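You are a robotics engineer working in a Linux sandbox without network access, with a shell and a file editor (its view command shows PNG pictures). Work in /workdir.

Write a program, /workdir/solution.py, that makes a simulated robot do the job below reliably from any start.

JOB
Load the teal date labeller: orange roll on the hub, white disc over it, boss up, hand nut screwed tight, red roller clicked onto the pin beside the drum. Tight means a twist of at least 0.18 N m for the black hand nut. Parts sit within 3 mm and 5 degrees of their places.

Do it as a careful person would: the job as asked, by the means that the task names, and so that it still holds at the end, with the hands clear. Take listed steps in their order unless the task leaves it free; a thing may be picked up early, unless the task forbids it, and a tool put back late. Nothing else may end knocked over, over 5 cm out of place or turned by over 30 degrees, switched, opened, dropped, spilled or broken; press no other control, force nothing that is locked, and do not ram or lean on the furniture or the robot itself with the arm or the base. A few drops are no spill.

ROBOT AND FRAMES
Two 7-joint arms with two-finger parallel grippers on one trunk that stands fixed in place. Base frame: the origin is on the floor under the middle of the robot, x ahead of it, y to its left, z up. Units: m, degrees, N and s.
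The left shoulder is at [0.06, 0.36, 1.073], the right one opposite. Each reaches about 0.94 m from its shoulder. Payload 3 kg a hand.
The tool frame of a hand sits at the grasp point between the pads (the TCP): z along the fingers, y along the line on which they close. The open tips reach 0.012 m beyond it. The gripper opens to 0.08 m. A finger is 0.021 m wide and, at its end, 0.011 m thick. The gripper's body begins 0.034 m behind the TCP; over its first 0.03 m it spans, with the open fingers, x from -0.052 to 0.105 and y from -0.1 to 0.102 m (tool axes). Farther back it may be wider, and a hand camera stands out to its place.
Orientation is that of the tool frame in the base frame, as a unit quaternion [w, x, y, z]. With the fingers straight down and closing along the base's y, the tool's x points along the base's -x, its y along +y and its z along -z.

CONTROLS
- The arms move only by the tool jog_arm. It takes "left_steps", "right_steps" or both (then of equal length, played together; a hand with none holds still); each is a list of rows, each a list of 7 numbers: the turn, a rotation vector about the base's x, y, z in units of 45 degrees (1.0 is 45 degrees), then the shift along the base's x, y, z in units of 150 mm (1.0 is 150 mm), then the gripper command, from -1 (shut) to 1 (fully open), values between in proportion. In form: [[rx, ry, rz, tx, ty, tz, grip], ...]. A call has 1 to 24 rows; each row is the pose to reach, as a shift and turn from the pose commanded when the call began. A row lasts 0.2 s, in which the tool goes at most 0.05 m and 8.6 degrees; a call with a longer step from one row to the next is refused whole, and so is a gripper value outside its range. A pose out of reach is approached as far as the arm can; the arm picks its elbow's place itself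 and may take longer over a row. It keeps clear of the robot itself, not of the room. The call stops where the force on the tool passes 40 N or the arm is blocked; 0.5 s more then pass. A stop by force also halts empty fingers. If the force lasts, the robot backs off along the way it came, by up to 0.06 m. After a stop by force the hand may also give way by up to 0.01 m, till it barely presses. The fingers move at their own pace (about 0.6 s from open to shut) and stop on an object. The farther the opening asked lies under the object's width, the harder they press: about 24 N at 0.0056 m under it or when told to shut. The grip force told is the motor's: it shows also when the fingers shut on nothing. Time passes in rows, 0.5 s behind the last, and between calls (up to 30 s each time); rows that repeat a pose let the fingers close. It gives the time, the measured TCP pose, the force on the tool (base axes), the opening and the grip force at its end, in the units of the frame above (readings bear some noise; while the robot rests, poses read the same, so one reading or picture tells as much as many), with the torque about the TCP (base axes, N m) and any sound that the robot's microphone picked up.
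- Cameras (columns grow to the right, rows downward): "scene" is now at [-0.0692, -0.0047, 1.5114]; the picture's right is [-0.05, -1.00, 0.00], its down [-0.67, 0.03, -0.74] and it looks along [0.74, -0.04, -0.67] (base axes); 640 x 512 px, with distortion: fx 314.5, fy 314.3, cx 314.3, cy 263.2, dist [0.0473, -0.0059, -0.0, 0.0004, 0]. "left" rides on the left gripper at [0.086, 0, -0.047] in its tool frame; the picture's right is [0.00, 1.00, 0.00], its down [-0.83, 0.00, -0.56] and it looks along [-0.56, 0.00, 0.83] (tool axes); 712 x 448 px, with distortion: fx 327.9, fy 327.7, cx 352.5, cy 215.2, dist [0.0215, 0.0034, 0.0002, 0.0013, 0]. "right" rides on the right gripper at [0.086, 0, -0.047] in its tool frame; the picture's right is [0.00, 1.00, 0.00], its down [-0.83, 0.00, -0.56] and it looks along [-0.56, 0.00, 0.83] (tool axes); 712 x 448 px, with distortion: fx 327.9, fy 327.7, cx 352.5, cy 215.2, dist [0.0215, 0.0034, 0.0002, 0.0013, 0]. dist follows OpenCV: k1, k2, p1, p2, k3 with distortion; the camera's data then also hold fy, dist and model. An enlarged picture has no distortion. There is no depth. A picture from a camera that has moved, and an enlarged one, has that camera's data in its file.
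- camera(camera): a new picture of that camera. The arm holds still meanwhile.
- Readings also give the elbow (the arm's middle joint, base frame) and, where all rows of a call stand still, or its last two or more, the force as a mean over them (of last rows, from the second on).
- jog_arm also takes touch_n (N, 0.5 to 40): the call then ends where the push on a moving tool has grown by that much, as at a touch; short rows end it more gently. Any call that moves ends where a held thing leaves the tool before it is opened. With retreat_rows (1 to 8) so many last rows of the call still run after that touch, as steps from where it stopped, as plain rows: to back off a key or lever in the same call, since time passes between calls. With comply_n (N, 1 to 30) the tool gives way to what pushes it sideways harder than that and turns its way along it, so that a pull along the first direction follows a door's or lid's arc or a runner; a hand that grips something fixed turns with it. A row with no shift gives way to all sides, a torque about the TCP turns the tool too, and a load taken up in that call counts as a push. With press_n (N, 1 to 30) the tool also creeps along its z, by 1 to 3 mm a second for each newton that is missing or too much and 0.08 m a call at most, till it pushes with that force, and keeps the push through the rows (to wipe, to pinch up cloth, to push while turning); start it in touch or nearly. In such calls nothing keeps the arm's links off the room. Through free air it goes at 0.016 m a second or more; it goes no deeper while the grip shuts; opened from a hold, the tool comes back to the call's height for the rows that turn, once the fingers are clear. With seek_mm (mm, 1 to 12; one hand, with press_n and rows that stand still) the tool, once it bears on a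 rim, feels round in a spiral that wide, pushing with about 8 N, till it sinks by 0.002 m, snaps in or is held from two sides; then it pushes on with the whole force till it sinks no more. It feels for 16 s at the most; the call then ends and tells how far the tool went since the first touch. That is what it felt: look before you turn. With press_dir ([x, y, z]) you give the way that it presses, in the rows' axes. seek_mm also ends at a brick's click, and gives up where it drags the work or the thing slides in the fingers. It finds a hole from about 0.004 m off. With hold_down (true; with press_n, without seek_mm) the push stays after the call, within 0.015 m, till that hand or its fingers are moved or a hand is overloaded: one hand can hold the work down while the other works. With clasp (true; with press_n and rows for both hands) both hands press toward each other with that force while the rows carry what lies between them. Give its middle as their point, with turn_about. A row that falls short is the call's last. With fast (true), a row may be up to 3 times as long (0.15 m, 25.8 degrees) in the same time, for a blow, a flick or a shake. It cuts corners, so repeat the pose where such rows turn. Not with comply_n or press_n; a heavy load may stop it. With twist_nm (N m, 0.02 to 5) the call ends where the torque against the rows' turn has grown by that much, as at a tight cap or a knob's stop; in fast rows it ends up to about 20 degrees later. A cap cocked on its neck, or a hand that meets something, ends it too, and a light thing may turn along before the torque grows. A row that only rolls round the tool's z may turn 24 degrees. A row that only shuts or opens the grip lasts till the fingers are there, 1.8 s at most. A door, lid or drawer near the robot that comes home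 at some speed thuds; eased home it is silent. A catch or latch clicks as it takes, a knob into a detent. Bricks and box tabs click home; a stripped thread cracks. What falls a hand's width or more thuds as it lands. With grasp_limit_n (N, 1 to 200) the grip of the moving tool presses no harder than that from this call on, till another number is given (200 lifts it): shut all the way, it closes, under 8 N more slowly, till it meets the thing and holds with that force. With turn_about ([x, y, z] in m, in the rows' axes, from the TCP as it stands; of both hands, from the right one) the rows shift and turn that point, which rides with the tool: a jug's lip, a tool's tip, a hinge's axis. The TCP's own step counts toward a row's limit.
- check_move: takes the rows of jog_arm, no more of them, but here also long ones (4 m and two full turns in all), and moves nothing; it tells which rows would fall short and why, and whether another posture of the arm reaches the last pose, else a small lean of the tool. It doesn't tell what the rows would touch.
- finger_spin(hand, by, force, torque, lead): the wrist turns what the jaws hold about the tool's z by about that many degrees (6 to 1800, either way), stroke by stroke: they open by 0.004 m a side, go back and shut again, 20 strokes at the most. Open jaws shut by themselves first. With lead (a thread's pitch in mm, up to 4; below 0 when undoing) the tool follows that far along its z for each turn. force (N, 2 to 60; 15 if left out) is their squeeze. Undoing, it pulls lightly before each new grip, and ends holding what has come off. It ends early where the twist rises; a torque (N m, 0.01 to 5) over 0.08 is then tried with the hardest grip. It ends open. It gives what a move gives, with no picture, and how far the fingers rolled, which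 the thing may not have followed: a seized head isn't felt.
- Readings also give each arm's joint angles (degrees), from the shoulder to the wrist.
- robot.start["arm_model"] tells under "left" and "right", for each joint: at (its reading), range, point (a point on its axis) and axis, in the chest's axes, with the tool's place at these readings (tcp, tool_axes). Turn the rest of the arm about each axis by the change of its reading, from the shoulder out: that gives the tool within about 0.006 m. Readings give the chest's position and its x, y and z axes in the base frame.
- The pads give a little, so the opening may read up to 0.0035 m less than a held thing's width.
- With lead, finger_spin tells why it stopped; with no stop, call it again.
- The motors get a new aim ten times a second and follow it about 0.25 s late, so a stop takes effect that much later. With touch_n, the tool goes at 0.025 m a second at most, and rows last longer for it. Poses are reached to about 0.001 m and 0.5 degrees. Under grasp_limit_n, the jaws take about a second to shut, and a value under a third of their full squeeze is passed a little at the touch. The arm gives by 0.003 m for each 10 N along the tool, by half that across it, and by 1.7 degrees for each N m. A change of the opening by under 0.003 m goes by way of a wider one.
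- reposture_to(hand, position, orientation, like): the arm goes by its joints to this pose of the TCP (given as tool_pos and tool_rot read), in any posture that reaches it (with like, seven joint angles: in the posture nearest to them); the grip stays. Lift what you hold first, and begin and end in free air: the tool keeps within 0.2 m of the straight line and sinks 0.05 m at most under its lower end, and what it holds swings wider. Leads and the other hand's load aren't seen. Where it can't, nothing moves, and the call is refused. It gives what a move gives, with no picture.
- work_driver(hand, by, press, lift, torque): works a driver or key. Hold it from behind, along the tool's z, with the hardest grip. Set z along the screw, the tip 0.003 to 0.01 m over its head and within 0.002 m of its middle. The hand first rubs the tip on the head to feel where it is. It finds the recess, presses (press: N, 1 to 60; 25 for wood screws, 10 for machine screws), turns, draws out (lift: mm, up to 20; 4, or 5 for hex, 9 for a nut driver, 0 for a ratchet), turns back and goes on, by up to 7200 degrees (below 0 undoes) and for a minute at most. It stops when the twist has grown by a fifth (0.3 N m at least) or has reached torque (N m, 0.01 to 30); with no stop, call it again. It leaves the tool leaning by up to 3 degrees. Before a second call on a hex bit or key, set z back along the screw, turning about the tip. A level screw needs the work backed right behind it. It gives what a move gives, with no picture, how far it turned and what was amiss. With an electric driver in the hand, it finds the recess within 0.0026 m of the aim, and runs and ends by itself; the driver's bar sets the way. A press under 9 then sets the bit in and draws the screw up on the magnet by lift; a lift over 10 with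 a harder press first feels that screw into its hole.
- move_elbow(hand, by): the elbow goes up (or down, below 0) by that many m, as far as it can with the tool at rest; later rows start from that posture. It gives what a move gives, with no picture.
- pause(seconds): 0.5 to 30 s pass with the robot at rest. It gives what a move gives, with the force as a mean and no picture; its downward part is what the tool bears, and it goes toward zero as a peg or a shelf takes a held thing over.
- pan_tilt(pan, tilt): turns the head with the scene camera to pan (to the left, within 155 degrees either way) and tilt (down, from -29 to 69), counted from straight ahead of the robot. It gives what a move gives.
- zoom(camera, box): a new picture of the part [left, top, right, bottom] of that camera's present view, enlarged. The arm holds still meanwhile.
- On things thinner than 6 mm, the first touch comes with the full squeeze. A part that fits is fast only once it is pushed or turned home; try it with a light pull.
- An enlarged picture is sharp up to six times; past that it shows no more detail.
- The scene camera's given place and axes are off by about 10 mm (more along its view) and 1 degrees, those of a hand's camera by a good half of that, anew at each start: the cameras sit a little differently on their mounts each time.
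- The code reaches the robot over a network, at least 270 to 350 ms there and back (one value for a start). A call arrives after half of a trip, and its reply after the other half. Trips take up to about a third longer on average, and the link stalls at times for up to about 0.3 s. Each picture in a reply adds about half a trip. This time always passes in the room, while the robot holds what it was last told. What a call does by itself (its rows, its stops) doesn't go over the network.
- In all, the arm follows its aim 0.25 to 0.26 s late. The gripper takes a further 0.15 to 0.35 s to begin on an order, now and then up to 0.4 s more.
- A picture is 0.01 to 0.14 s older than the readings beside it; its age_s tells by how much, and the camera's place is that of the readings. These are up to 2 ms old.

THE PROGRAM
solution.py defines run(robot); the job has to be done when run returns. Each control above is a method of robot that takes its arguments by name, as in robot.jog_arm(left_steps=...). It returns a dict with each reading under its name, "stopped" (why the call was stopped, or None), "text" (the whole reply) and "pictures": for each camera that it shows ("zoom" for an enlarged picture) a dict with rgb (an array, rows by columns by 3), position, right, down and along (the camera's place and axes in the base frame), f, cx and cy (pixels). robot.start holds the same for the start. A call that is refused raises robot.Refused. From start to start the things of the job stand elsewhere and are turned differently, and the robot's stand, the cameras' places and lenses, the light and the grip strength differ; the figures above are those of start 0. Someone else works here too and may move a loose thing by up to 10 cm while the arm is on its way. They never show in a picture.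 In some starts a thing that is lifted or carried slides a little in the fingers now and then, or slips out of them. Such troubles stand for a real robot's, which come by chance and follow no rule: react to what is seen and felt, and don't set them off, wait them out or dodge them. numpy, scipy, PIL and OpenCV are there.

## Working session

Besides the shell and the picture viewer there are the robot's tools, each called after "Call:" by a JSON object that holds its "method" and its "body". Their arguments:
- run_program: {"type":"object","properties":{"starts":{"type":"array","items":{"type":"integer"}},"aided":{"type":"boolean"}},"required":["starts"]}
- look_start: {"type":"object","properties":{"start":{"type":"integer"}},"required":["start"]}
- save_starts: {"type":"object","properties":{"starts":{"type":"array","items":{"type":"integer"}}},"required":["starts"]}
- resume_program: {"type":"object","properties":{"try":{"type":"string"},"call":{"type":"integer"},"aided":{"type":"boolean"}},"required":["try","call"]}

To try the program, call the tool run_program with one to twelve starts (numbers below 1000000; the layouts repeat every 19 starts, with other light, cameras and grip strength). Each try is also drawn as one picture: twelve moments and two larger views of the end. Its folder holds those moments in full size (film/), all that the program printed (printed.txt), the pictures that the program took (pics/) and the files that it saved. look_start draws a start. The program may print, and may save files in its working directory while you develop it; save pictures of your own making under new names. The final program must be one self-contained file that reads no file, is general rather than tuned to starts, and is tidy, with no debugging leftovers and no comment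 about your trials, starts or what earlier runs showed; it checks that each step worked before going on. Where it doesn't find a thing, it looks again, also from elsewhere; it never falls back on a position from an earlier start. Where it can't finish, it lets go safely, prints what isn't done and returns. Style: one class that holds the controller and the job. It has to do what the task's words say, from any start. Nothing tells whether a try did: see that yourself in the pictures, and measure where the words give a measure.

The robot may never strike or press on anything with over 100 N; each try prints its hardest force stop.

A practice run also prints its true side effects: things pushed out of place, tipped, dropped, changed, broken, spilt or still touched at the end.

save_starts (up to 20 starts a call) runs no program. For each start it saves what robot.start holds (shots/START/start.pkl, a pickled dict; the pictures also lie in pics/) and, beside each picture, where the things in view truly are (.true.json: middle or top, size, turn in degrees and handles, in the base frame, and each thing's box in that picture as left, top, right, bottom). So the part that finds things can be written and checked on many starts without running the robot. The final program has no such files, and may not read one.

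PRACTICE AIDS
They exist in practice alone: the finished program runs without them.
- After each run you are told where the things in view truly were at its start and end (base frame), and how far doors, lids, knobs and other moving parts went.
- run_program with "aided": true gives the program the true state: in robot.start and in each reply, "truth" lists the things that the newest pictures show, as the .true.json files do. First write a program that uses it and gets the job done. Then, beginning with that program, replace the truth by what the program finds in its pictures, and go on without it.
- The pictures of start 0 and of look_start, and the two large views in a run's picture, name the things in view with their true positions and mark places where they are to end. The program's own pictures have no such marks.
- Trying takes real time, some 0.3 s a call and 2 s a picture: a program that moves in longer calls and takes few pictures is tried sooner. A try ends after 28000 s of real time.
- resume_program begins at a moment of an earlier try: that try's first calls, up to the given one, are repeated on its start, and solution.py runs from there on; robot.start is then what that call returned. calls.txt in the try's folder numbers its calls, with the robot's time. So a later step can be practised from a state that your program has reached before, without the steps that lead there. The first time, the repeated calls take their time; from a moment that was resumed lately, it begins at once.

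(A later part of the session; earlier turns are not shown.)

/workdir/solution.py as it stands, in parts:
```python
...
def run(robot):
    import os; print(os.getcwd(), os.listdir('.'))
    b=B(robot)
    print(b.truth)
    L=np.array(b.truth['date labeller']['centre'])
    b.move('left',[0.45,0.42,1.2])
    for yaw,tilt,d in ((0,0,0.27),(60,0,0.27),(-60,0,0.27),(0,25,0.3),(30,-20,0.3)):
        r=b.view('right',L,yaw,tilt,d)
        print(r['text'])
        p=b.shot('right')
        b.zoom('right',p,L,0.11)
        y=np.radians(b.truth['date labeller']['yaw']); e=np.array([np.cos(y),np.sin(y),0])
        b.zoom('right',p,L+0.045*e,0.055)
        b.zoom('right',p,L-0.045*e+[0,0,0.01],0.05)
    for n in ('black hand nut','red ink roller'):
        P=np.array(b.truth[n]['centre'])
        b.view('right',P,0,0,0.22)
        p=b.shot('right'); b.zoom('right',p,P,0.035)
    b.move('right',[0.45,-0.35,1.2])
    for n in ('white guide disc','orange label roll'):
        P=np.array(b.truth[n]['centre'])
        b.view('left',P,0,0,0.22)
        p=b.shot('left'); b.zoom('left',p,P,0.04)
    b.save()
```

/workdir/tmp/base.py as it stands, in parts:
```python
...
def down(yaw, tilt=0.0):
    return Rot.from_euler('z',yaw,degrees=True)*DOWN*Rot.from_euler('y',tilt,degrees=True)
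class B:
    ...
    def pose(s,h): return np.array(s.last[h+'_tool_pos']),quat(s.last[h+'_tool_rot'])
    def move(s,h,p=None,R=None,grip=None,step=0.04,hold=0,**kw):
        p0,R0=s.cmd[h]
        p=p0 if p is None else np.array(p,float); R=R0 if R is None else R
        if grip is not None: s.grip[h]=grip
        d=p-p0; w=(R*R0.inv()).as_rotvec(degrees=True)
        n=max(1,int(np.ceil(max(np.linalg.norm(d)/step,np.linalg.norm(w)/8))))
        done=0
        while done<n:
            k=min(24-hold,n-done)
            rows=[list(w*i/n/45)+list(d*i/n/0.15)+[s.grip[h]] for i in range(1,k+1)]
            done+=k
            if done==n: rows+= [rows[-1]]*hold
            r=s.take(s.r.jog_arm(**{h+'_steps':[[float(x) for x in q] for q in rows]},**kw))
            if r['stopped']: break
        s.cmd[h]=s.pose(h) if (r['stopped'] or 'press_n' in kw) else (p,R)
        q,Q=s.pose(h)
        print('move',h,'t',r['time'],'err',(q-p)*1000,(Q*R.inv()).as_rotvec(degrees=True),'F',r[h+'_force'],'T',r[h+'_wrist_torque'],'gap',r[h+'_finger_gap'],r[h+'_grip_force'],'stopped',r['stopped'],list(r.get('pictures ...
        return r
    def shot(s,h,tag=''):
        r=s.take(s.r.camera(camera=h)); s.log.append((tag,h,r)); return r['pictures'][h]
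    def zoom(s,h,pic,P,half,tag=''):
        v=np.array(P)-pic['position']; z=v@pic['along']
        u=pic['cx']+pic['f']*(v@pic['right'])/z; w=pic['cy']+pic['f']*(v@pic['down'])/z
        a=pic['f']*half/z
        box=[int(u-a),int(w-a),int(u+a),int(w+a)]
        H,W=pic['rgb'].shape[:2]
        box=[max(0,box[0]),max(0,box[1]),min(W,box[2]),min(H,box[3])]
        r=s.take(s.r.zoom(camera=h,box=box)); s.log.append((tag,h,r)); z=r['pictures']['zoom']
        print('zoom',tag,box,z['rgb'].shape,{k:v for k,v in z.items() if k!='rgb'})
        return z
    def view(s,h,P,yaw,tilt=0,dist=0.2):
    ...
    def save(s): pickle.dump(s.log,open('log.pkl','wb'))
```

```bash
cd /workdir; cat > tmp/a2.py <<'E'
import sys,json; sys.path.insert(0,'tmp')
from base import *
from scipy.optimize import least_squares
obs={'006':dict(post=(190,217),pin=(443,209),drum=(391,298)),
'012':dict(post=(310,121),pin=(446,288),drum=(329,300),stud=(651,109)),
'018':dict(post=(224,345),pin=(360,166),drum=(426,247)),
'019':dict(stud=(346,308),post=(592,410)),
'030':dict(post=(231,204),pin=(454,259),drum=(359,301),stud=(476,164)),
'024':dict(post=(188,191),pin=(439,187),drum=(392,301)),
'031':dict(stud=(360,339),post=(149,374),pin=(341,421)),
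'005':dict(stud=(331,191))}
names=['stud','post','pin','drum']
cam={k:json.load(open(f'runs/003_start0/pics/{k}_zoom.json')) for k in obs}
print(cam['006'])
def res(x):
    o=[]
    for k,d in obs.items():
        c=cam[k]; C=np.array([c['right'],c['down'],c['along']]).T
        p=np.array(c['position'])+C@x[:3]; C=C@Rot.from_rotvec(x[3:6]).as_matrix()
        for n,uv in d.items():
            v=(x[6:].reshape(-1,3)[names.index(n)]-p)@C
            o+=[c['f']*v[0]/v[2]+c['cx']-uv[0],c['f']*v[1]/v[2]+c['cy']-uv[1]]
    return np.array(o)
x=np.r_[np.zeros(6),np.tile([0.65,-0.04,0.9],4)]
s=least_squares(res,x,x_scale=0.001)
print(s.fun.round(1),s.x[:3]*1000,np.degrees(s.x[3:6]))
P=s.x[6:].reshape(-1,3)
print(names,Rot.from_euler('z',-14,degrees=True).apply(P-[0.634,-0.038,0.85])*1000)
E
python3 tmp/a2.py; python3 - <<'E'
import cv2,numpy as np
im=cv2.imread('/workdir/runs/003_start0/pics/005_zoom.png')
a=cv2.resize(im[100:220,270:400],None,fx=6,fy=6,interpolation=cv2.INTER_NEAREST)
f=im.astype(float); c=np.clip((f[...,1]-f[...,2])*3+30,0,255).astype(np.uint8)
b=cv2.resize(cv2.cvtColor(c,cv2.COLOR_GRAY2BGR)[100:220,270:400],None,fx=6,fy=6,interpolation=cv2.INTER_NEAREST)
cv2.imwrite('/workdir/tmp/m.png',np.hstack([a,b]))
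E
```

```text
{'position': [0.4834, -0.0379, 1.111], 'right': [-0.0017, 1.0, 0.0006], 'down': [0.8268, 0.0011, 0.5626], 'along': [0.5625, 0.0016, -0.8268], 'f': 1208.1, 'cx': 315.7, 'cy': 85.5, 'age_s': 0.079}
[-0.6  1.5  0.3  0.2  0.5  0.   0.  -1.  -0.3 -1.  -1.2  1.2  0.9 -0.9 -0.4 -0.3 -1.7 -0.7 -0.6  1.   0.2 -0.5  0.3 -0.1 -0.1 -0.1  0.2  0.3  0.3 -1.6  0.2 -0.3  1.2 -0.6  1.   1.2  0.7 -0.6 -0.7
  0.7 -0.   0.2 -0.6  0.7  0.4  1.7] [-2.3244  3.6505 -7.237 ] [1.2556 0.6328 0.31  ]
['stud', 'post', 'pin', 'drum'] [[-44.0728   0.6745  74.6612]
 [ 21.444  -34.7062  47.5086]
 [ 36.8508  23.5183  43.4969]
 [ 61.1907   5.7163  44.0527]]
```

View /workdir/tmp/m.png

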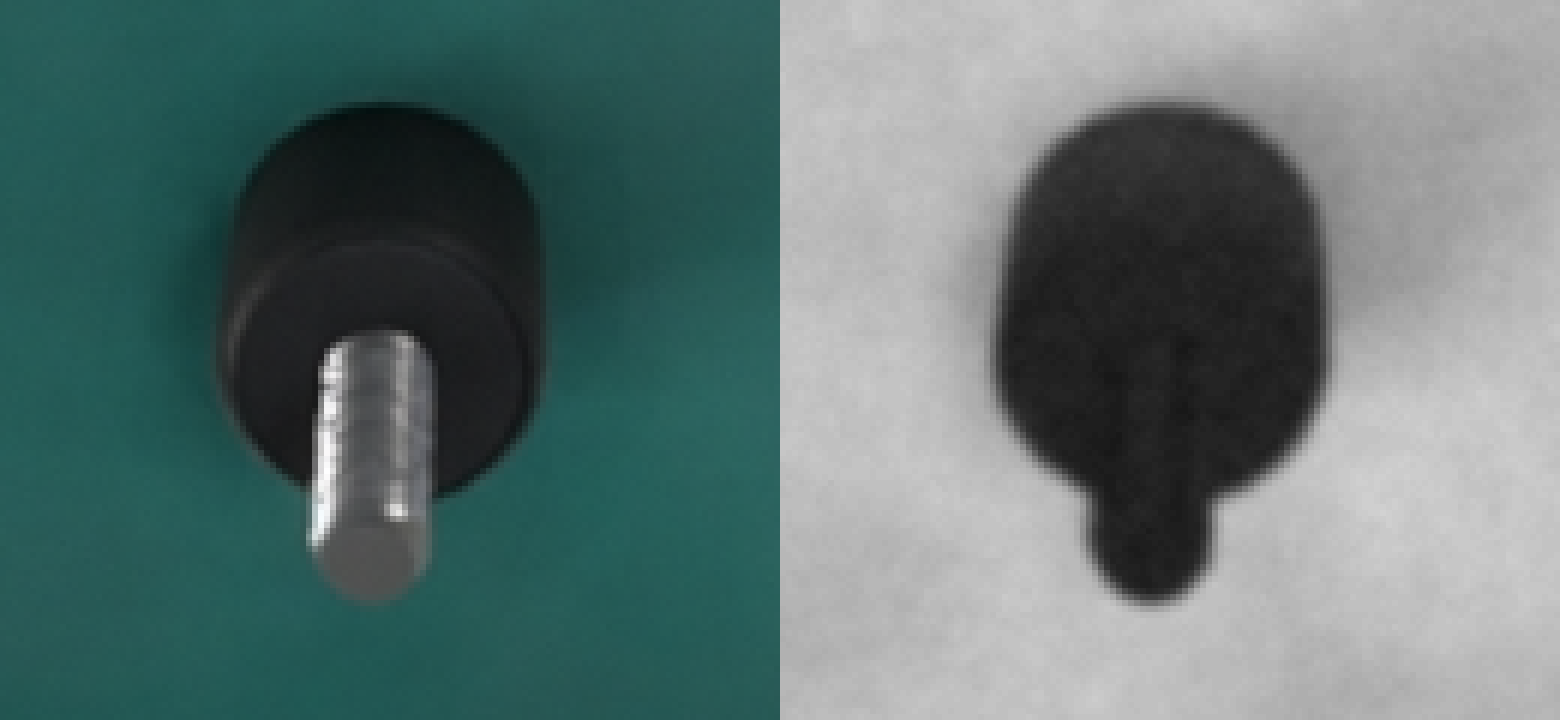

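```bash
cd /workdir; cat > tmp/geo.py <<'E'
import sys,json,glob; sys.path.insert(0,'tmp')
from base import *
from scipy.optimize import least_squares
from scipy.spatial import ConvexHull
from scipy.ndimage import map_coordinates, gaussian_filter1d
def lathe(prof,x=0,y=0,n=72,ph=0):
    a=np.arange(n)*2*np.pi/n+ph
    return np.vstack([np.c_[x+r*np.cos(a),y+r*np.sin(a),np.full(n,z)] for r,z in prof])/1000
def rounded(r,z0,z1,e):
    return [(r,z0)]+[(r-e+e*np.cos(t),z1-e+e*np.sin(t)) for t in np.linspace(0,np.pi/2,5)]
def slab(a,b,h,e):
    o=[]
    for sx in (1,-1):
        for sy in (1,-1):
            pr=rounded(e,e,h,e)+[(e*np.cos(t),e-e*np.sin(t)) for t in np.linspace(0,np.pi/2,5)[1:]]
            o.append(lathe(pr,sx*(a-e),sy*(b-e),16))
    return np.vstack(o)
def load(run,k):
    f=glob.glob(f'{run}/pics/{k}_*.json')[0]; c=json.load(open(f))
    c['rgb']=cv2.imread(f[:-4]+'png')[...,::-1].astype(np.float32); c['k']=k
    c['C']=Rot.from_matrix(np.array([c['right'],c['down'],c['along']]).T).as_matrix(); c['p']=np.array(c['position'])
    return c
def campose(c,m): return c['p']+c['C']@m[:3], c['C']@Rot.from_rotvec(m[3:]).as_matrix()
def proj(c,m,X):
    p,C=campose(c,m); v=(X-p)@C
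    return c['f']*v[:,:2]/v[:,2:]+[c['cx'],c['cy']]
def place(q,X): return Rot.from_euler('z',q[3]).apply(X)+q[:3]
def hidden(X,eye,eq):
    d=eye-X; num=-(X@eq[:,:3].T+eq[:,3]+0.0002); den=d@eq[:,:3].T
    with np.errstate(all='ignore'): t=num/den
    lo=np.where(den<0,t,0).max(1); hi=np.where(den>0,t,1).min(1)
    return lo<hi
def measure(c,m,q,pieces,R,gap=4):
    out=[]; W=[place(q,p[1]) for p in pieces]; eye=campose(c,m)[0]
    eqs=[np.unique(ConvexHull(w).equations.round(6),axis=0) if np.ptp(w[:,2])>1e-5 and p[3] else None for w,p in zip(W,pieces)]
    for k,(name,P,w,solid) in enumerate(pieces):
        if w is None: continue
        uv=proj(c,m,W[k]); h=ConvexHull(uv).vertices; h2=np.roll(h,-1)
        seg=uv[h2]-uv[h]; L=np.linalg.norm(seg,axis=1); cum=np.r_[0,np.cumsum(L)]
        s=np.arange(0,cum[-1],gap); e=np.searchsorted(cum,s,'right')-1; t=((s-cum[e])/L[e])[:,None]
        i,j=h[e],h2[e]; X=W[k][i]*(1-t)+W[k][j]*t; u=proj(c,m,X); n=np.c_[seg[e,1],-seg[e,0]]/L[e,None]
        ok=(u>R+3).all(1)&(u<np.array([712,449])-R-4).all(1)
        for kk,eq in enumerate(eqs):
            if kk!=k and eq is not None: ok&=~hidden(X,eye,eq)
        if not ok.any(): continue
        i,j,t,u,n=i[ok],j[ok],t[ok],u[ok],n[ok]
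        off=np.arange(-R-2,R+2.1,0.5); tg=np.c_[-n[:,1],n[:,0]]
        prof=0
        for a in (-1.5,0,1.5):
            g=u[:,None]+off[None,:,None]*n[:,None]+a*tg[:,None]
            prof=prof+np.stack([map_coordinates(c['rgb'][...,ch],[g[...,1],g[...,0]],order=1) for ch in range(3)],-1)/3
        D=-gaussian_filter1d(prof,1.5,axis=1,order=1)*2
        G=np.linalg.norm(D,axis=-1) if isinstance(w,str) else D@np.array(w,float)
        b=G[:,4:-4].argmax(1)+4; r=np.arange(len(b)); g0,g1,g2=G[r,b-1],G[r,b],G[r,b+1]
        good=(g1>2.5)&(g1>=g0)&(g1>=g2)
        d=off[b]+0.25*(g0-g2)/np.minimum(g0-2*g1+g2,-1e-6)
        out.append((k,i[good],j[good],t[good],(u+d[:,None]*n)[good],n[good],g1[good]))
    return out
def fit(cams,model,dims,free,q,m,Rs,fixm=False,fixq=()):
    dims=dict(dims)
    for R in Rs:
        ms=[measure(c,m,q,model(dims),R) for c in cams]
        x0=np.r_[q,m,[dims[k]/1000 for k in free]]
        def res(x,split=False):
            d=dict(dims); d.update(zip(free,x[10:]*1000)); pcs=model(d); o=[]; nm=[]
            for c,M in zip(cams,ms):
                for k,i,j,t,u,n,g in M:
                    if len(i)==0: continue
                    X=place(x[:4],pcs[k][1][i]*(1-t)+pcs[k][1][j]*t)
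                    o.append(((proj(c,x[4:10],X)-u)*n).sum(1)); nm.append((c['k'],pcs[k][0]))
            if split: return o,nm
            w=np.full(len(x),1.0); 
            if fixm: w[4:10]=1e7
            for a in fixq: w[a]=1e7
            return np.r_[np.concatenate(o),(x-x0)*w]
        s=least_squares(res,x0,x_scale=0.001,loss='cauchy',f_scale=max(0.5,R/6),max_nfev=10)
        q,m=s.x[:4],s.x[4:10]; dims.update(zip(free,s.x[10:]*1000))
    o,nm=res(s.x,True)
    for p in model(dims):
        r=[a for a,b in zip(o,nm) if b[1]==p[0]]
        if r: r=np.concatenate(r); print('  ',p[0],len(r),'med',np.median(r).round(2),'mad',np.median(abs(r)).round(2))
    print(q[:3]*1000,np.degrees(q[3]),m[:3]*1000,np.degrees(m[3:])); print({k:round(float(v),2) for k,v in dims.items()})
    return q,m,dims,ms
def draw(cams,ms,m,q,pcs,out,cols=2,sc=1):
    ims=[]
    for c,M in zip(cams,ms):
        im=cv2.resize(c['rgb'][...,::-1].astype(np.uint8),None,fx=sc,fy=sc)
        for k,i,j,t,u,n,g in M:
            if len(i)==0: continue
            v=proj(c,m,place(q,pcs[k][1][i]*(1-t)+pcs[k][1][j]*t))
            for a,b in zip(u,v):
                cv2.circle(im,tuple(np.round((b+.5)*sc-.5).astype(int)),0,(0,255,255),-1)
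                if np.linalg.norm(a-b)>1: cv2.circle(im,tuple(np.round((a+.5)*sc-.5).astype(int)),1,(0,0,255),-1)
        ims.append(im)
    while len(ims)%cols: ims.append(ims[0]*0)
    cv2.imwrite(out,np.vstack([np.hstack(ims[i:i+cols]) for i in range(0,len(ims),cols)]))
T=(-1,0.7,0.3); NT=(1,-0.7,-0.3)
def lab(d):
    return [('plate',slab(d['a'],d['b'],d['h'],d['e']),T,True),
      ('hub',lathe(rounded(d['hr'],d['h'],d['hh'],d['he']),d['hx'],d['hy']),NT,True),
      ('stud',lathe([(d['sr'],d['hh']),(d['sr'],d['sh']-d['sc']),(d['st'],d['sh'])],d['hx'],d['hy'],36),NT,True),
      ('drum',lathe(rounded(d['dr'],d['h'],d['dh'],d['de']),d['dx'],d['dy']),NT,True),
      ('post',lathe(rounded(d['gr'],d['h'],d['gh'],d['ge']),d['gx'],d['gy'],36),NT,True),
      ('pin',lathe(rounded(d['pr'],d['h'],d['ph'],d['pe']),d['px'],d['py'],36),NT,True)]
if __name__=='__main__':
    cams=[load('runs/003_start0',k) for k in '005 011 017 023 029 006 007 012 013 018 019 024 025 030 031'.split()]
    d=dict(a=95,b=55,h=18,e=3,hr=12,hh=41,he=2,hx=-44,hy=0.6,sr=4,sh=74.5,sc=2,st=3,dr=14,dh=44,de=1.5,dx=61.2,dy=5.7,gr=4,gh=47.5,ge=1.5,gx=21.4,gy=-34.7,pr=3,ph=43.5,pe=1.5,px=36.85,py=23.5)
    q=np.array([0.634,-0.038,0.85,np.radians(14)]); m=np.r_[np.array([-2.3244,3.6505,-7.237])/1000,np.radians([1.2556,0.6328,0.31])]
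    fr=[k for k in d if k not in('a','b','e','he','de','ge','pe','sc','st')]
    q,m,d,ms=fit(cams,lab,d,fr,q,m,[12,8,5],fixq=(2,))
    q,m,d,ms=fit(cams,lab,d,list(d),q,m,[4,3,2])
    pickle.dump((q,m,d),open('tmp/lab.pkl','wb'))
    draw(cams[:6],ms[:6],m,q,lab(d),'tmp/m.png')
E
time python3 tmp/geo.py
```

```text
   plate 3724 med 0.13 mad 0.43
   hub 813 med 0.05 mad 0.32
   stud 295 med -0.04 mad 0.5
   drum 766 med 0.07 mad 0.52
   post 420 med -0.03 mad 0.46
   pin 317 med 0.01 mad 0.39
[634.7635 -36.3594 850.    ] 14.692337909251686 [-3.345   1.3965 -8.6395] [0.8161 0.8938 0.2804]
{'a': 95.0, 'b': 55.0, 'h': 23.69, 'e': 3.0, 'hr': 12.48, 'hh': 45.74, 'he': 2.0, 'hx': -45.43, 'hy': -0.03, 'sr': 3.98, 'sh': 74.51, 'sc': 2.0, 'st': 3.0, 'dr': 14.23, 'dh': 45.24, 'de': 1.5, 'dx': 60.66, 'dy': 3.93, 'gr': 4.03, 'gh': 47.69, 'ge': 1.5, 'gx': 20.08, 'gy': -36.36, 'pr': 3.0, 'ph': 43.85, 'pe': 1.5, 'px': 36.24, 'py': 22.23}
   plate 3674 med 0.02 mad 0.22
   hub 814 med 0.01 mad 0.34
   stud 298 med 0.06 mad 0.41
   drum 766 med 0.04 mad 0.34
   post 419 med -0.01 mad 0.31
   pin 317 med 0.0 mad 0.27
[634.7871 -36.5454 852.3812] 14.759447418130753 [-3.0311  1.8639 -6.8911] [0.8814 0.823  0.1861]
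{'a': 94.85, 'b': 54.9, 'h': 21.88, 'e': 4.24, 'hr': 12.43, 'hh': 44.15, 'he': 2.88, 'hx': -45.1, 'hy': 0.1, 'sr': 4.02, 'sh': 72.07, 'sc': 2.42, 'st': 3.13, 'dr': 14.18, 'dh': 43.29, 'de': 1.93, 'dx': 60.22, 'dy': 4.01, 'gr': 4.02, 'gh': 46.6, 'ge': 3.1, 'gx': 19.92, 'gy': -36.01, 'pr': 3.03, 'ph': 42.53, 'pe': 2.96, 'px': 35.98, 'py': 22.14}
real	0m9.217s
user	0m14.278s
sys	0m0.312s
```

View /workdir/tmp/m.png

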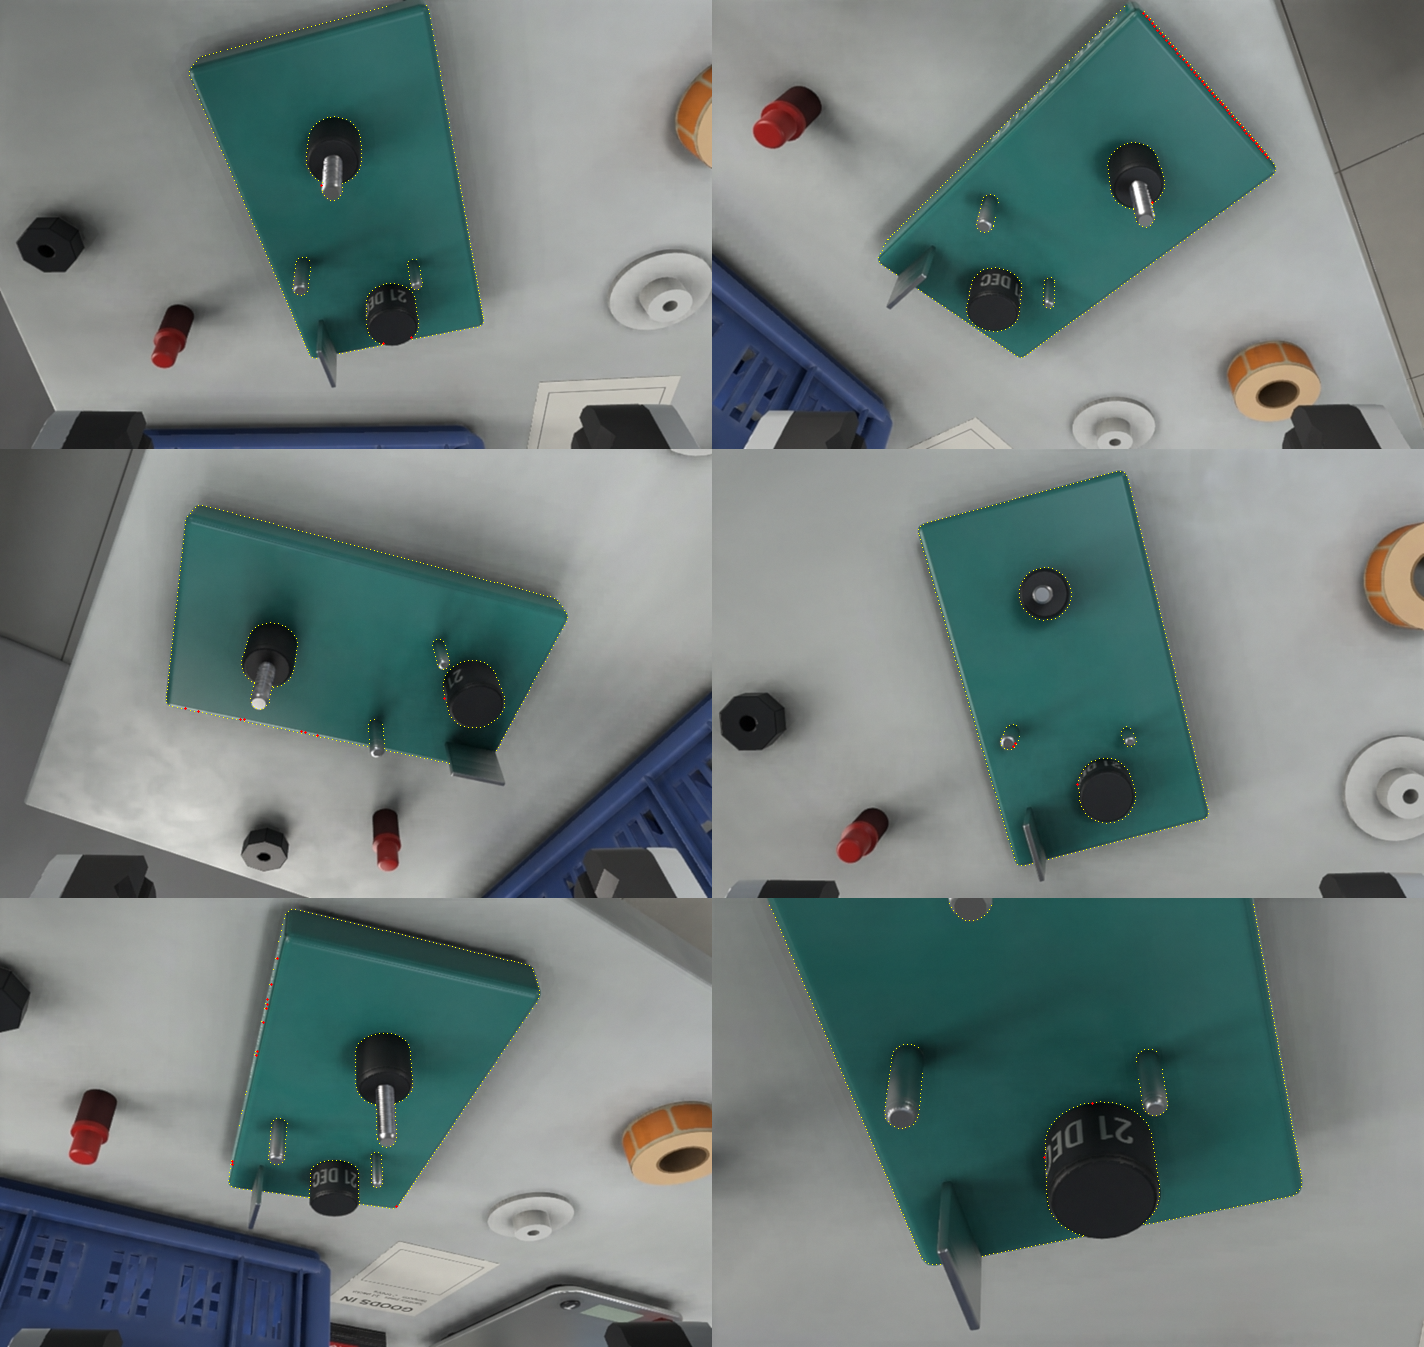

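```bash
cd /workdir; cat > tmp/geo2.py <<'E'
from geo import *
q,m,d=pickle.load(open('tmp/lab.pkl','rb'))
L=lambda s:[load('runs/003_start0',k) for k in s.split()]
DK=(-.33,-.33,-.33)
def nut(d):
    return [('body',lathe([(d['r'],d['z0']),(d['r'],d['h'])],n=8),DK,True),('hole',lathe([(d['hr'],d['h'])],n=36),DK,False)]
def roller(d):
    return [('sleeve',lathe([(d['r'],0),(d['r'],d['z1'])]),DK,True),('flange',lathe([(d['fr'],d['z1']),(d['fr'],d['z2'])]),(0,-.5,-.5),True),('knob',lathe(rounded(d['kr'],d['z2'],d['h'],d['e'])),(0,-.5,-.5),True)]
def roll(d):
    return [('body',lathe([(d['r'],0),(d['r'],d['h'])]),(.7,0,-.7),True),('core',lathe([(d['cr'],d['h'])]),DK,False)]
def disc(d):
    return [('flat',lathe([(d['r'],0),(d['r'],d['t'])]),None,True),('rim',lathe([(d['r'],d['t'])]),(.33,.33,.33),False),('boss',lathe([(d['br'],d['t']),(d['br'],d['h'])]),None,True),('top',lathe([(d['br'],d['h'])]),(.33,.33,.33),False),('hole',lathe([(d['hr'],d['h'])]),DK,False)]
off=np.array([0.0008,0.0013,0.0004,0])
allc=[];allm=[]
for name,mod,dd,qq,ks in (('nut',nut,dict(r=17,z0=3,h=17,hr=4.5),[0.658,-0.21,0.85,np.radians(68+22.5)],'034 005 017 023'),
   ('roller',roller,dict(r=9,z1=22,z2=25,fr=9.5,kr=7,h=40,e=2),[0.721,-0.152,0.85,0],'038 005 011 017 023 029'),
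   ('roll',roll,dict(r=28,h=22,cr=14),[0.583,0.153,0.85,0],'011 029 023 005'),
   ('disc',disc,dict(r=31,t=3,br=12.5,h=16,hr=4.4),[0.704,0.151,0.85,0],'005 011 023 029')):
    print(name); cams=L(ks)
    q2,_,d2,ms=fit(cams,mod,dd,[],np.array(qq)+off,m,[10,6],fixm=True,fixq=(2,))
    q2,_,d2,ms=fit(cams,mod,dd,list(dd),q2,m,[6,4,3],fixm=True,fixq=(2,))
    draw(cams[:2],ms[:2],m,q2,mod(d2),f'tmp/{name}.png')
# left camera close views, scale only
m0=np.zeros(6)
for name,mod,dd,qq,ks in (('roll',roll,dict(r=28,h=22,cr=14),[0.583,0.153,0.85,0],'046'),('disc',disc,dict(r=31,t=3,br=12.5,h=16,hr=4.4),[0.704,0.151,0.85,0],'043')):
    cams=L(ks)
    q2,_,d2,ms=fit(cams,mod,dd,[],np.array(qq),m0,[40,30,20,10,6],fixm=True)
    q2,_,d2,ms=fit(cams,mod,dd,[k for k in dd if k!='r'],q2,m0,[6,4,3],fixm=True)
    draw(cams[:1],ms[:1],m0,q2,mod(d2),f'tmp/{name}L.png',cols=1)
E
cd /workdir; PYTHONPATH=tmp python3 tmp/geo2.py; python3 -c "
import cv2,numpy as np
R=lambda n:cv2.imread(f'tmp/{n}.png')
cv2.imwrite('tmp/m.png',np.vstack([R('nut'),R('roller'),np.hstack([R('rollL'),R('discL')])]))"
```

```text
Traceback (most recent call last):
  File "/workdir/tmp/geo2.py", line 1, in <module>
    from geo import *
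  File "/workdir/tmp/geo.py", line 2, in <module>
    from base import *
  File "/workdir/tmp/base.py", line 1, in <module>
    import numpy as np, cv2, pickle, time
ModuleNotFoundError: No module named 'cv2'
[ WARN:0@0.006] global loadsave.cpp:275 findDecoder imread_('tmp/nut.png'): can't open/read file: check file path/integrity
[ WARN:0@0.006] global loadsave.cpp:275 findDecoder imread_('tmp/roller.png'): can't open/read file: check file path/integrity
[ WARN:0@0.006] global loadsave.cpp:275 findDecoder imread_('tmp/rollL.png'): can't open/read file: check file path/integrity
[ WARN:0@0.006] global loadsave.cpp:275 findDecoder imread_('tmp/discL.png'): can't open/read file: check file path/integrity
Traceback (most recent call last):
  File "<string>", line 4, in <module>
    cv2.imwrite('tmp/m.png',np.vstack([R('nut'),R('roller'),np.hstack([R('rollL'),R('discL')])]))
                            ~~~~~~~~~^^^^^^^^^^^^^^^^^^^^^^^^^^^^^^^^^^^^^^^^^^^^^^^^^^^^^^^^^^^
ValueError: all the input array dimensions except for the concatenation axis must match exactly, but along dimension 1, the array at index 0 has size 1 and the array at index 2 has size 2
```

View /workdir/tmp/m.png

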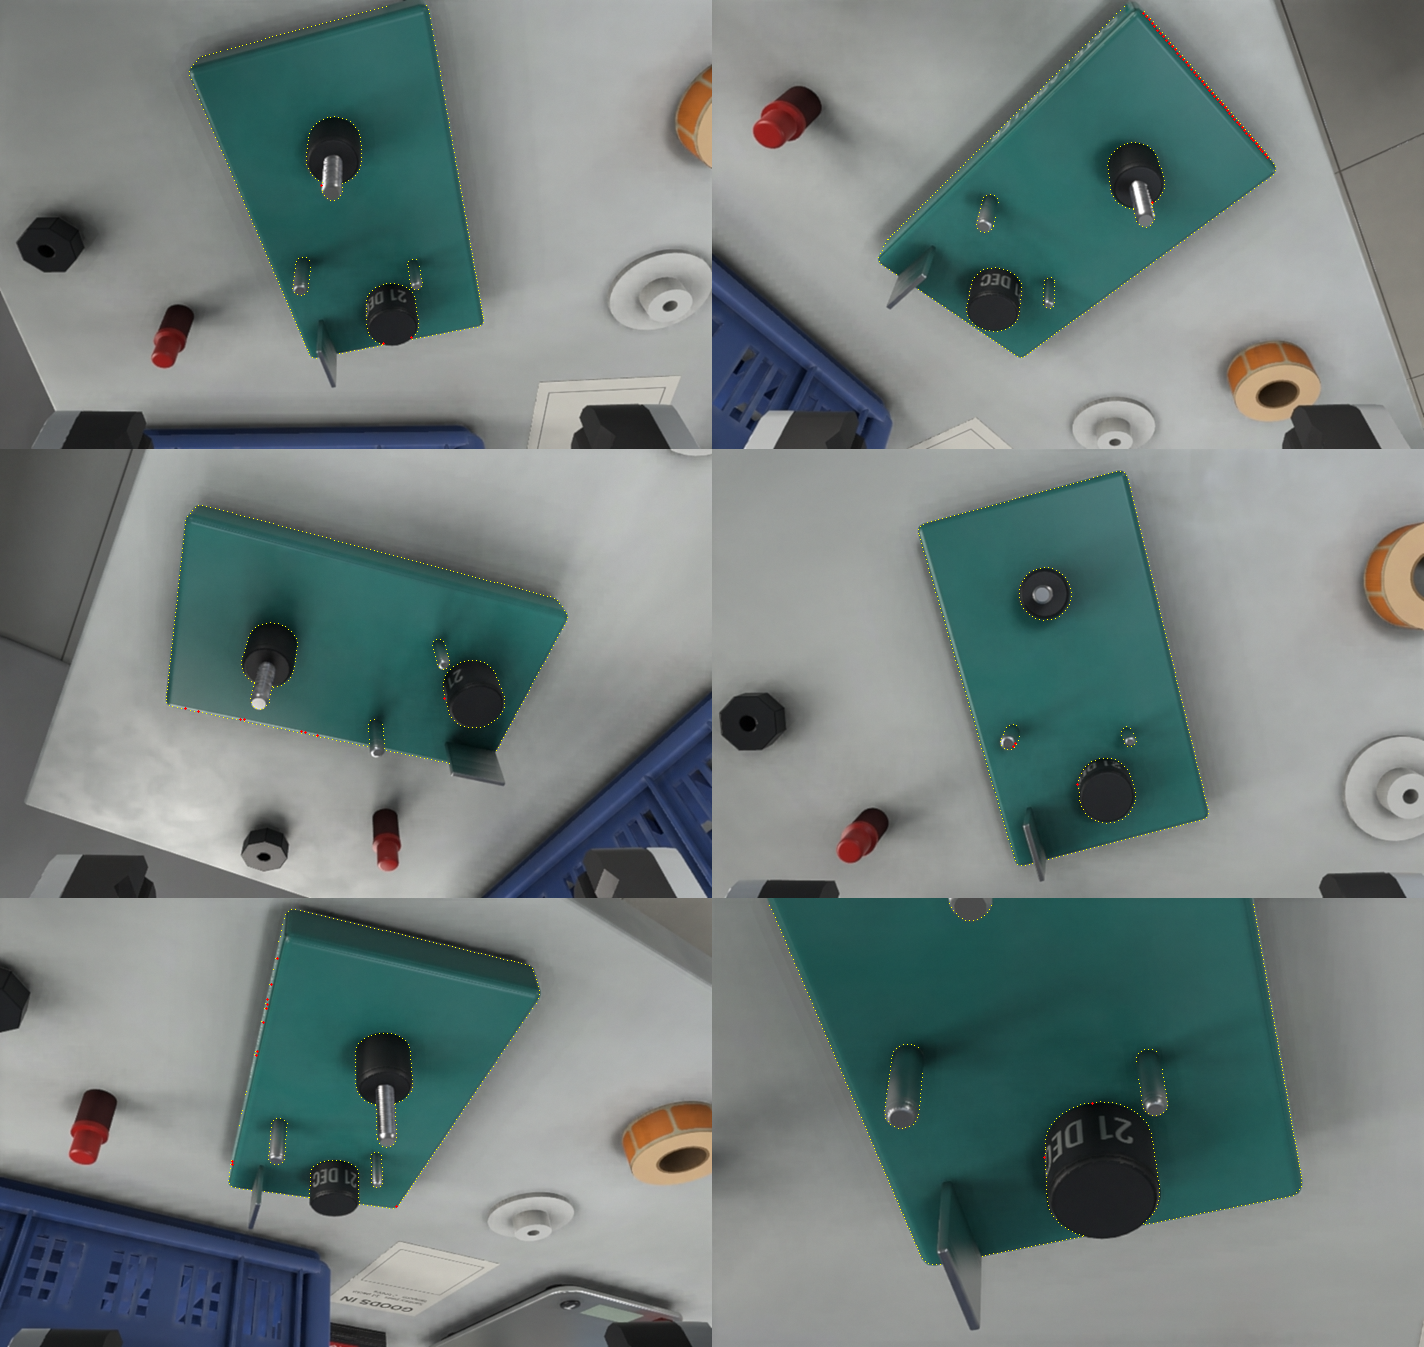

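```bash
cd /workdir; python3 tmp/geo2.py && python3 -c "
import cv2,numpy as np
R=lambda n:cv2.imread(f'tmp/{n}.png')
cv2.imwrite('tmp/m.png',np.vstack([R('nut'),R('roller'),np.hstack([R('rollL'),R('discL')])]))"
```

```text
nut
   body 241 med 2.13 mad 2.6
   hole 77 med 1.22 mad 1.47
[ 658.5737 -208.7337  850.4   ] 76.74117046305086 [-3.0311  1.8639 -6.8911] [0.8814 0.823  0.1861]
{'r': 17.0, 'z0': 3.0, 'h': 17.0, 'hr': 4.5}
   body 219 med 0.12 mad 1.1
   hole 74 med 0.04 mad 0.53
[ 659.6199 -208.531   850.4   ] 76.78414001646064 [-3.0311  1.8639 -6.8911] [0.8814 0.823  0.1861]
{'r': 16.37, 'z0': 0.44, 'h': 15.61, 'hr': 4.33}
roller
   sleeve 182 med -0.28 mad 1.09
   flange 103 med -0.2 mad 1.41
   knob 206 med 0.68 mad 1.8
[ 721.3343 -150.4697  850.4   ] 0.30262908877082134 [-3.0311  1.8639 -6.8911] [0.8814 0.823  0.1861]
{'r': 9.0, 'z1': 22.0, 'z2': 25.0, 'fr': 9.5, 'kr': 7.0, 'h': 40.0, 'e': 2.0}
   sleeve 182 med 0.09 mad 1.02
   flange 110 med -0.22 mad 1.28
   knob 187 med 0.05 mad 0.87
[ 721.3748 -150.518   850.4   ] -6.9071971602240705 [-3.0311  1.8639 -6.8911] [0.8814 0.823  0.1861]
{'r': 8.97, 'z1': 18.33, 'z2': 25.64, 'fr': 9.23, 'kr': 6.87, 'h': 39.77, 'e': 1.9}
roll
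   body 185 med 0.24 mad 0.82
   core 58 med -0.16 mad 0.84
[582.2829 154.6113 850.4   ] -10.156427015258794 [-3.0311  1.8639 -6.8911] [0.8814 0.823  0.1861]
{'r': 28.0, 'h': 22.0, 'cr': 14.0}
   body 187 med 0.08 mad 0.4
   core 67 med 0.12 mad 0.4
[582.3577 155.5804 850.4   ] -12.932201633965011 [-3.0311  1.8639 -6.8911] [0.8814 0.823  0.1861]
{'r': 28.21, 'h': 20.75, 'cr': 13.99}
disc
   rim 183 med 0.06 mad 0.18
   top 79 med -1.3 mad 1.3
   hole 29 med 0.09 mad 0.58
[703.0951 153.2544 850.4   ] -0.15585995807415187 [-3.0311  1.8639 -6.8911] [0.8814 0.823  0.1861]
{'r': 31.0, 't': 3.0, 'br': 12.5, 'h': 16.0, 'hr': 4.4}
   rim 188 med -0.02 mad 0.08
   top 83 med 0.01 mad 0.08
   hole 31 med -0.0 mad 0.1
[703.147  153.4281 850.4   ] 0.5877423512259137 [-3.0311  1.8639 -6.8911] [0.8814 0.823  0.1861]
{'r': 31.1, 't': 3.13, 'br': 13.0, 'h': 15.2, 'hr': 4.17}
   body 247 med 0.19 mad 1.15
   core 111 med -2.2 mad 2.93
[590.2225 148.8938 840.0391] -0.8641229566697557 [ 0. -0. -0.] [-0. -0. -0.]
{'r': 28.0, 'h': 22.0, 'cr': 14.0}
   body 244 med -0.01 mad 0.46
   core 116 med -0.02 mad 0.34
[588.793  148.8615 843.4208] -1.0972547205995031 [-0.  0.  0.] [-0. -0. -0.]
{'r': 28.0, 'h': 20.04, 'cr': 14.46}
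   rim 237 med 0.04 mad 0.4
   top 94 med -2.24 mad 2.24
   hole 35 med -0.01 mad 1.74
[709.3573 146.4151 841.6794] 0.13476321251084822 [-0. -0. -0.] [ 0. -0. -0.]
{'r': 31.0, 't': 3.0, 'br': 12.5, 'h': 16.0, 'hr': 4.4}
   rim 233 med 0.01 mad 0.42
   top 97 med 0.04 mad 0.17
   hole 35 med 0.04 mad 0.16
[709.4703 146.3501 841.3475] 0.5285508285298159 [-0.  0.  0.] [-0. -0. -0.]
{'r': 31.0, 't': 3.23, 'br': 12.96, 'h': 15.48, 'hr': 4.44}
```

View /workdir/tmp/m.png

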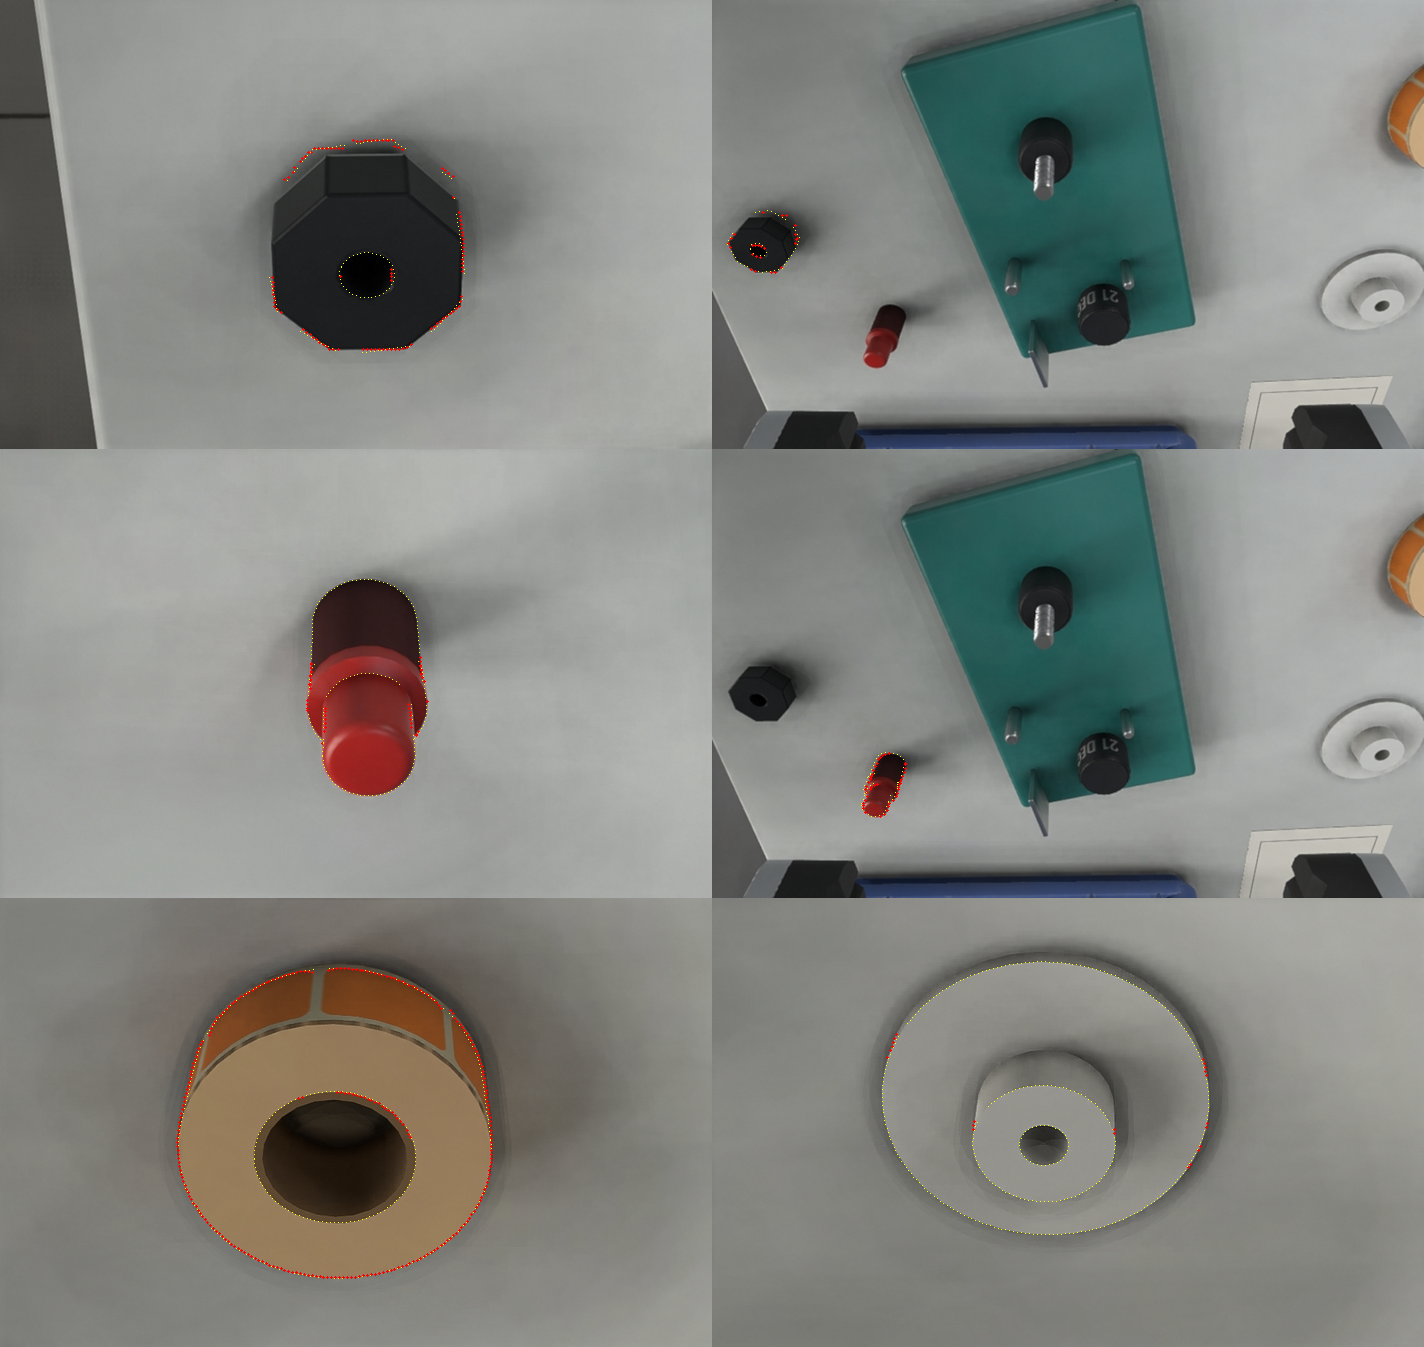

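```bash
cd /workdir; python3 - <<'E'
s=open('tmp/base.py').read()
s=s.replace("s.log.append((tag,h,r)); return r['pictures'][h]","s.log.append((tag,h,s.pose(h),r['pictures'][h])); return r['pictures'][h]")
s=s.replace("s.log.append((tag,h,r)); z=r['pictures']['zoom']","z=r['pictures']['zoom']; s.log.append((tag,h,s.pose(h),z))")
s=s.replace("        print('zoom',tag,box,z['rgb'].shape,{k:v for k,v in z.items() if k!='rgb'})\n","")
s=s.replace("'stopped',r['stopped'],list(r.get('pictures',{})))","'stopped',r['stopped'],{k:v for k,v in r.items() if k not in s.r.start and 'mean' not in k and 'allow' not in k and k!='truth'})")
s+='''
    def aim(s,h):
        p,R=s.pose(h)
        return dict(position=p+R.apply([0.086,0,-0.047]),right=R.apply([0,1,0]),down=R.apply([-0.8267,0,-0.5627]),along=R.apply([-0.5627,0,0.8267]),f=327.9,cx=352.5,cy=215.2,rgb=np.zeros((448,712,3)))
    def look(s,h,P,half,tag=''): return s.zoom(h,s.aim(h),P,half,tag)
    def exact(s,h,p,R):
        s.move(h,p,R,hold=2)
        for i in range(2):
            q,Q=s.pose(h); e=np.array(p)-q
            if np.linalg.norm(e[:2])<0.0002: break
            s.move(h,s.cmd[h][0]+e,hold=2)
    def rel(s,h,d,**kw): return s.move(h,s.cmd[h][0]+d,**kw)
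'''
open('tmp/base.py','w').write(s)
E
cat > tmp/e2.py <<'E'
def run(robot):
    b=B(robot)
    try: job(b)
    finally: b.save()
def job(b):
    robot=b.r
    L=np.array([0.634,-0.038,0.85]); Y=Rot.from_euler('z',14.3,degrees=True)
    hub=L+Y.apply([-0.045,0,0]); pin=L+Y.apply([0.036,0.022,0])
    Z=np.array([0,0,1.0]); G=lambda w:w/0.04-1
    C=lambda n:np.array(b.truth[n]['centre'][:2]+[0.85])
    def pick(h,n,zg,yaw,op):
        P=C(n); R=down(yaw)
        b.move(h,P+Z*0.16,R,grip=G(op))
        b.move(h,P+Z*0.09,hold=2); b.look(h,P+Z*0.012,0.045,n+' above')
        b.exact(h,P+Z*(zg+0.035),R); b.shot(h,n+' pre'); b.look(h,P+Z*0.012,0.045,n+' pre')
        b.rel(h,-Z*0.035,step=0.01,hold=2); b.shot(h,n+' at')
        b.move(h,grip=-1,hold=3)
        b.rel(h,Z*0.09,step=0.02,hold=2); b.shot(h,n+' held'); b.look(h,b.pose(h)[0]-Z*0.01,0.04,n+' held')
    def put(h,n,P,z0,z1,yaw,op,touch=5):
        R=down(yaw)
        b.move(h,P+Z*(z0+0.035),R,hold=2,step=0.025); b.shot(h,n+' over')
        b.exact(h,P+Z*z0,R)
        b.rel(h,Z*(z1-z0),step=0.004,touch_n=touch); print('  z',b.pose(h)[0]-P); b.shot(h,n+' down')
    def leave(h,n,op):
        b.move(h,grip=G(op),hold=3)
        b.rel(h,Z*0.07,step=0.02,hold=2); b.shot(h,n+' left'); print(b.truth[n],b.truth['date labeller'])
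    b.move('right',[0.42,-0.36,1.2])
    pick('left','orange label roll',0.021,-20,0.08)
    put('left','orange label roll',hub,0.074+0.021+0.004,0.024+0.021-0.002,-30,0.07)
    leave('left','orange label roll',0.07)
    pick('left','white guide disc',0.017,-20,0.05)
    put('left','white guide disc',hub,0.074+0.017+0.004,0.046+0.017-0.002,-30,0.05)
    leave('left','white guide disc',0.05)
    b.move('left',[0.42,0.38,1.2])
    pick('right','black hand nut',0.015,0.5,0.06)
    put('right','black hand nut',hub,0.074+0.015+0.004,0.061+0.015-0.002,25,0.05)
E
cat tmp/base.py tmp/e2.py > solution.py
```

```text
(no output)
```

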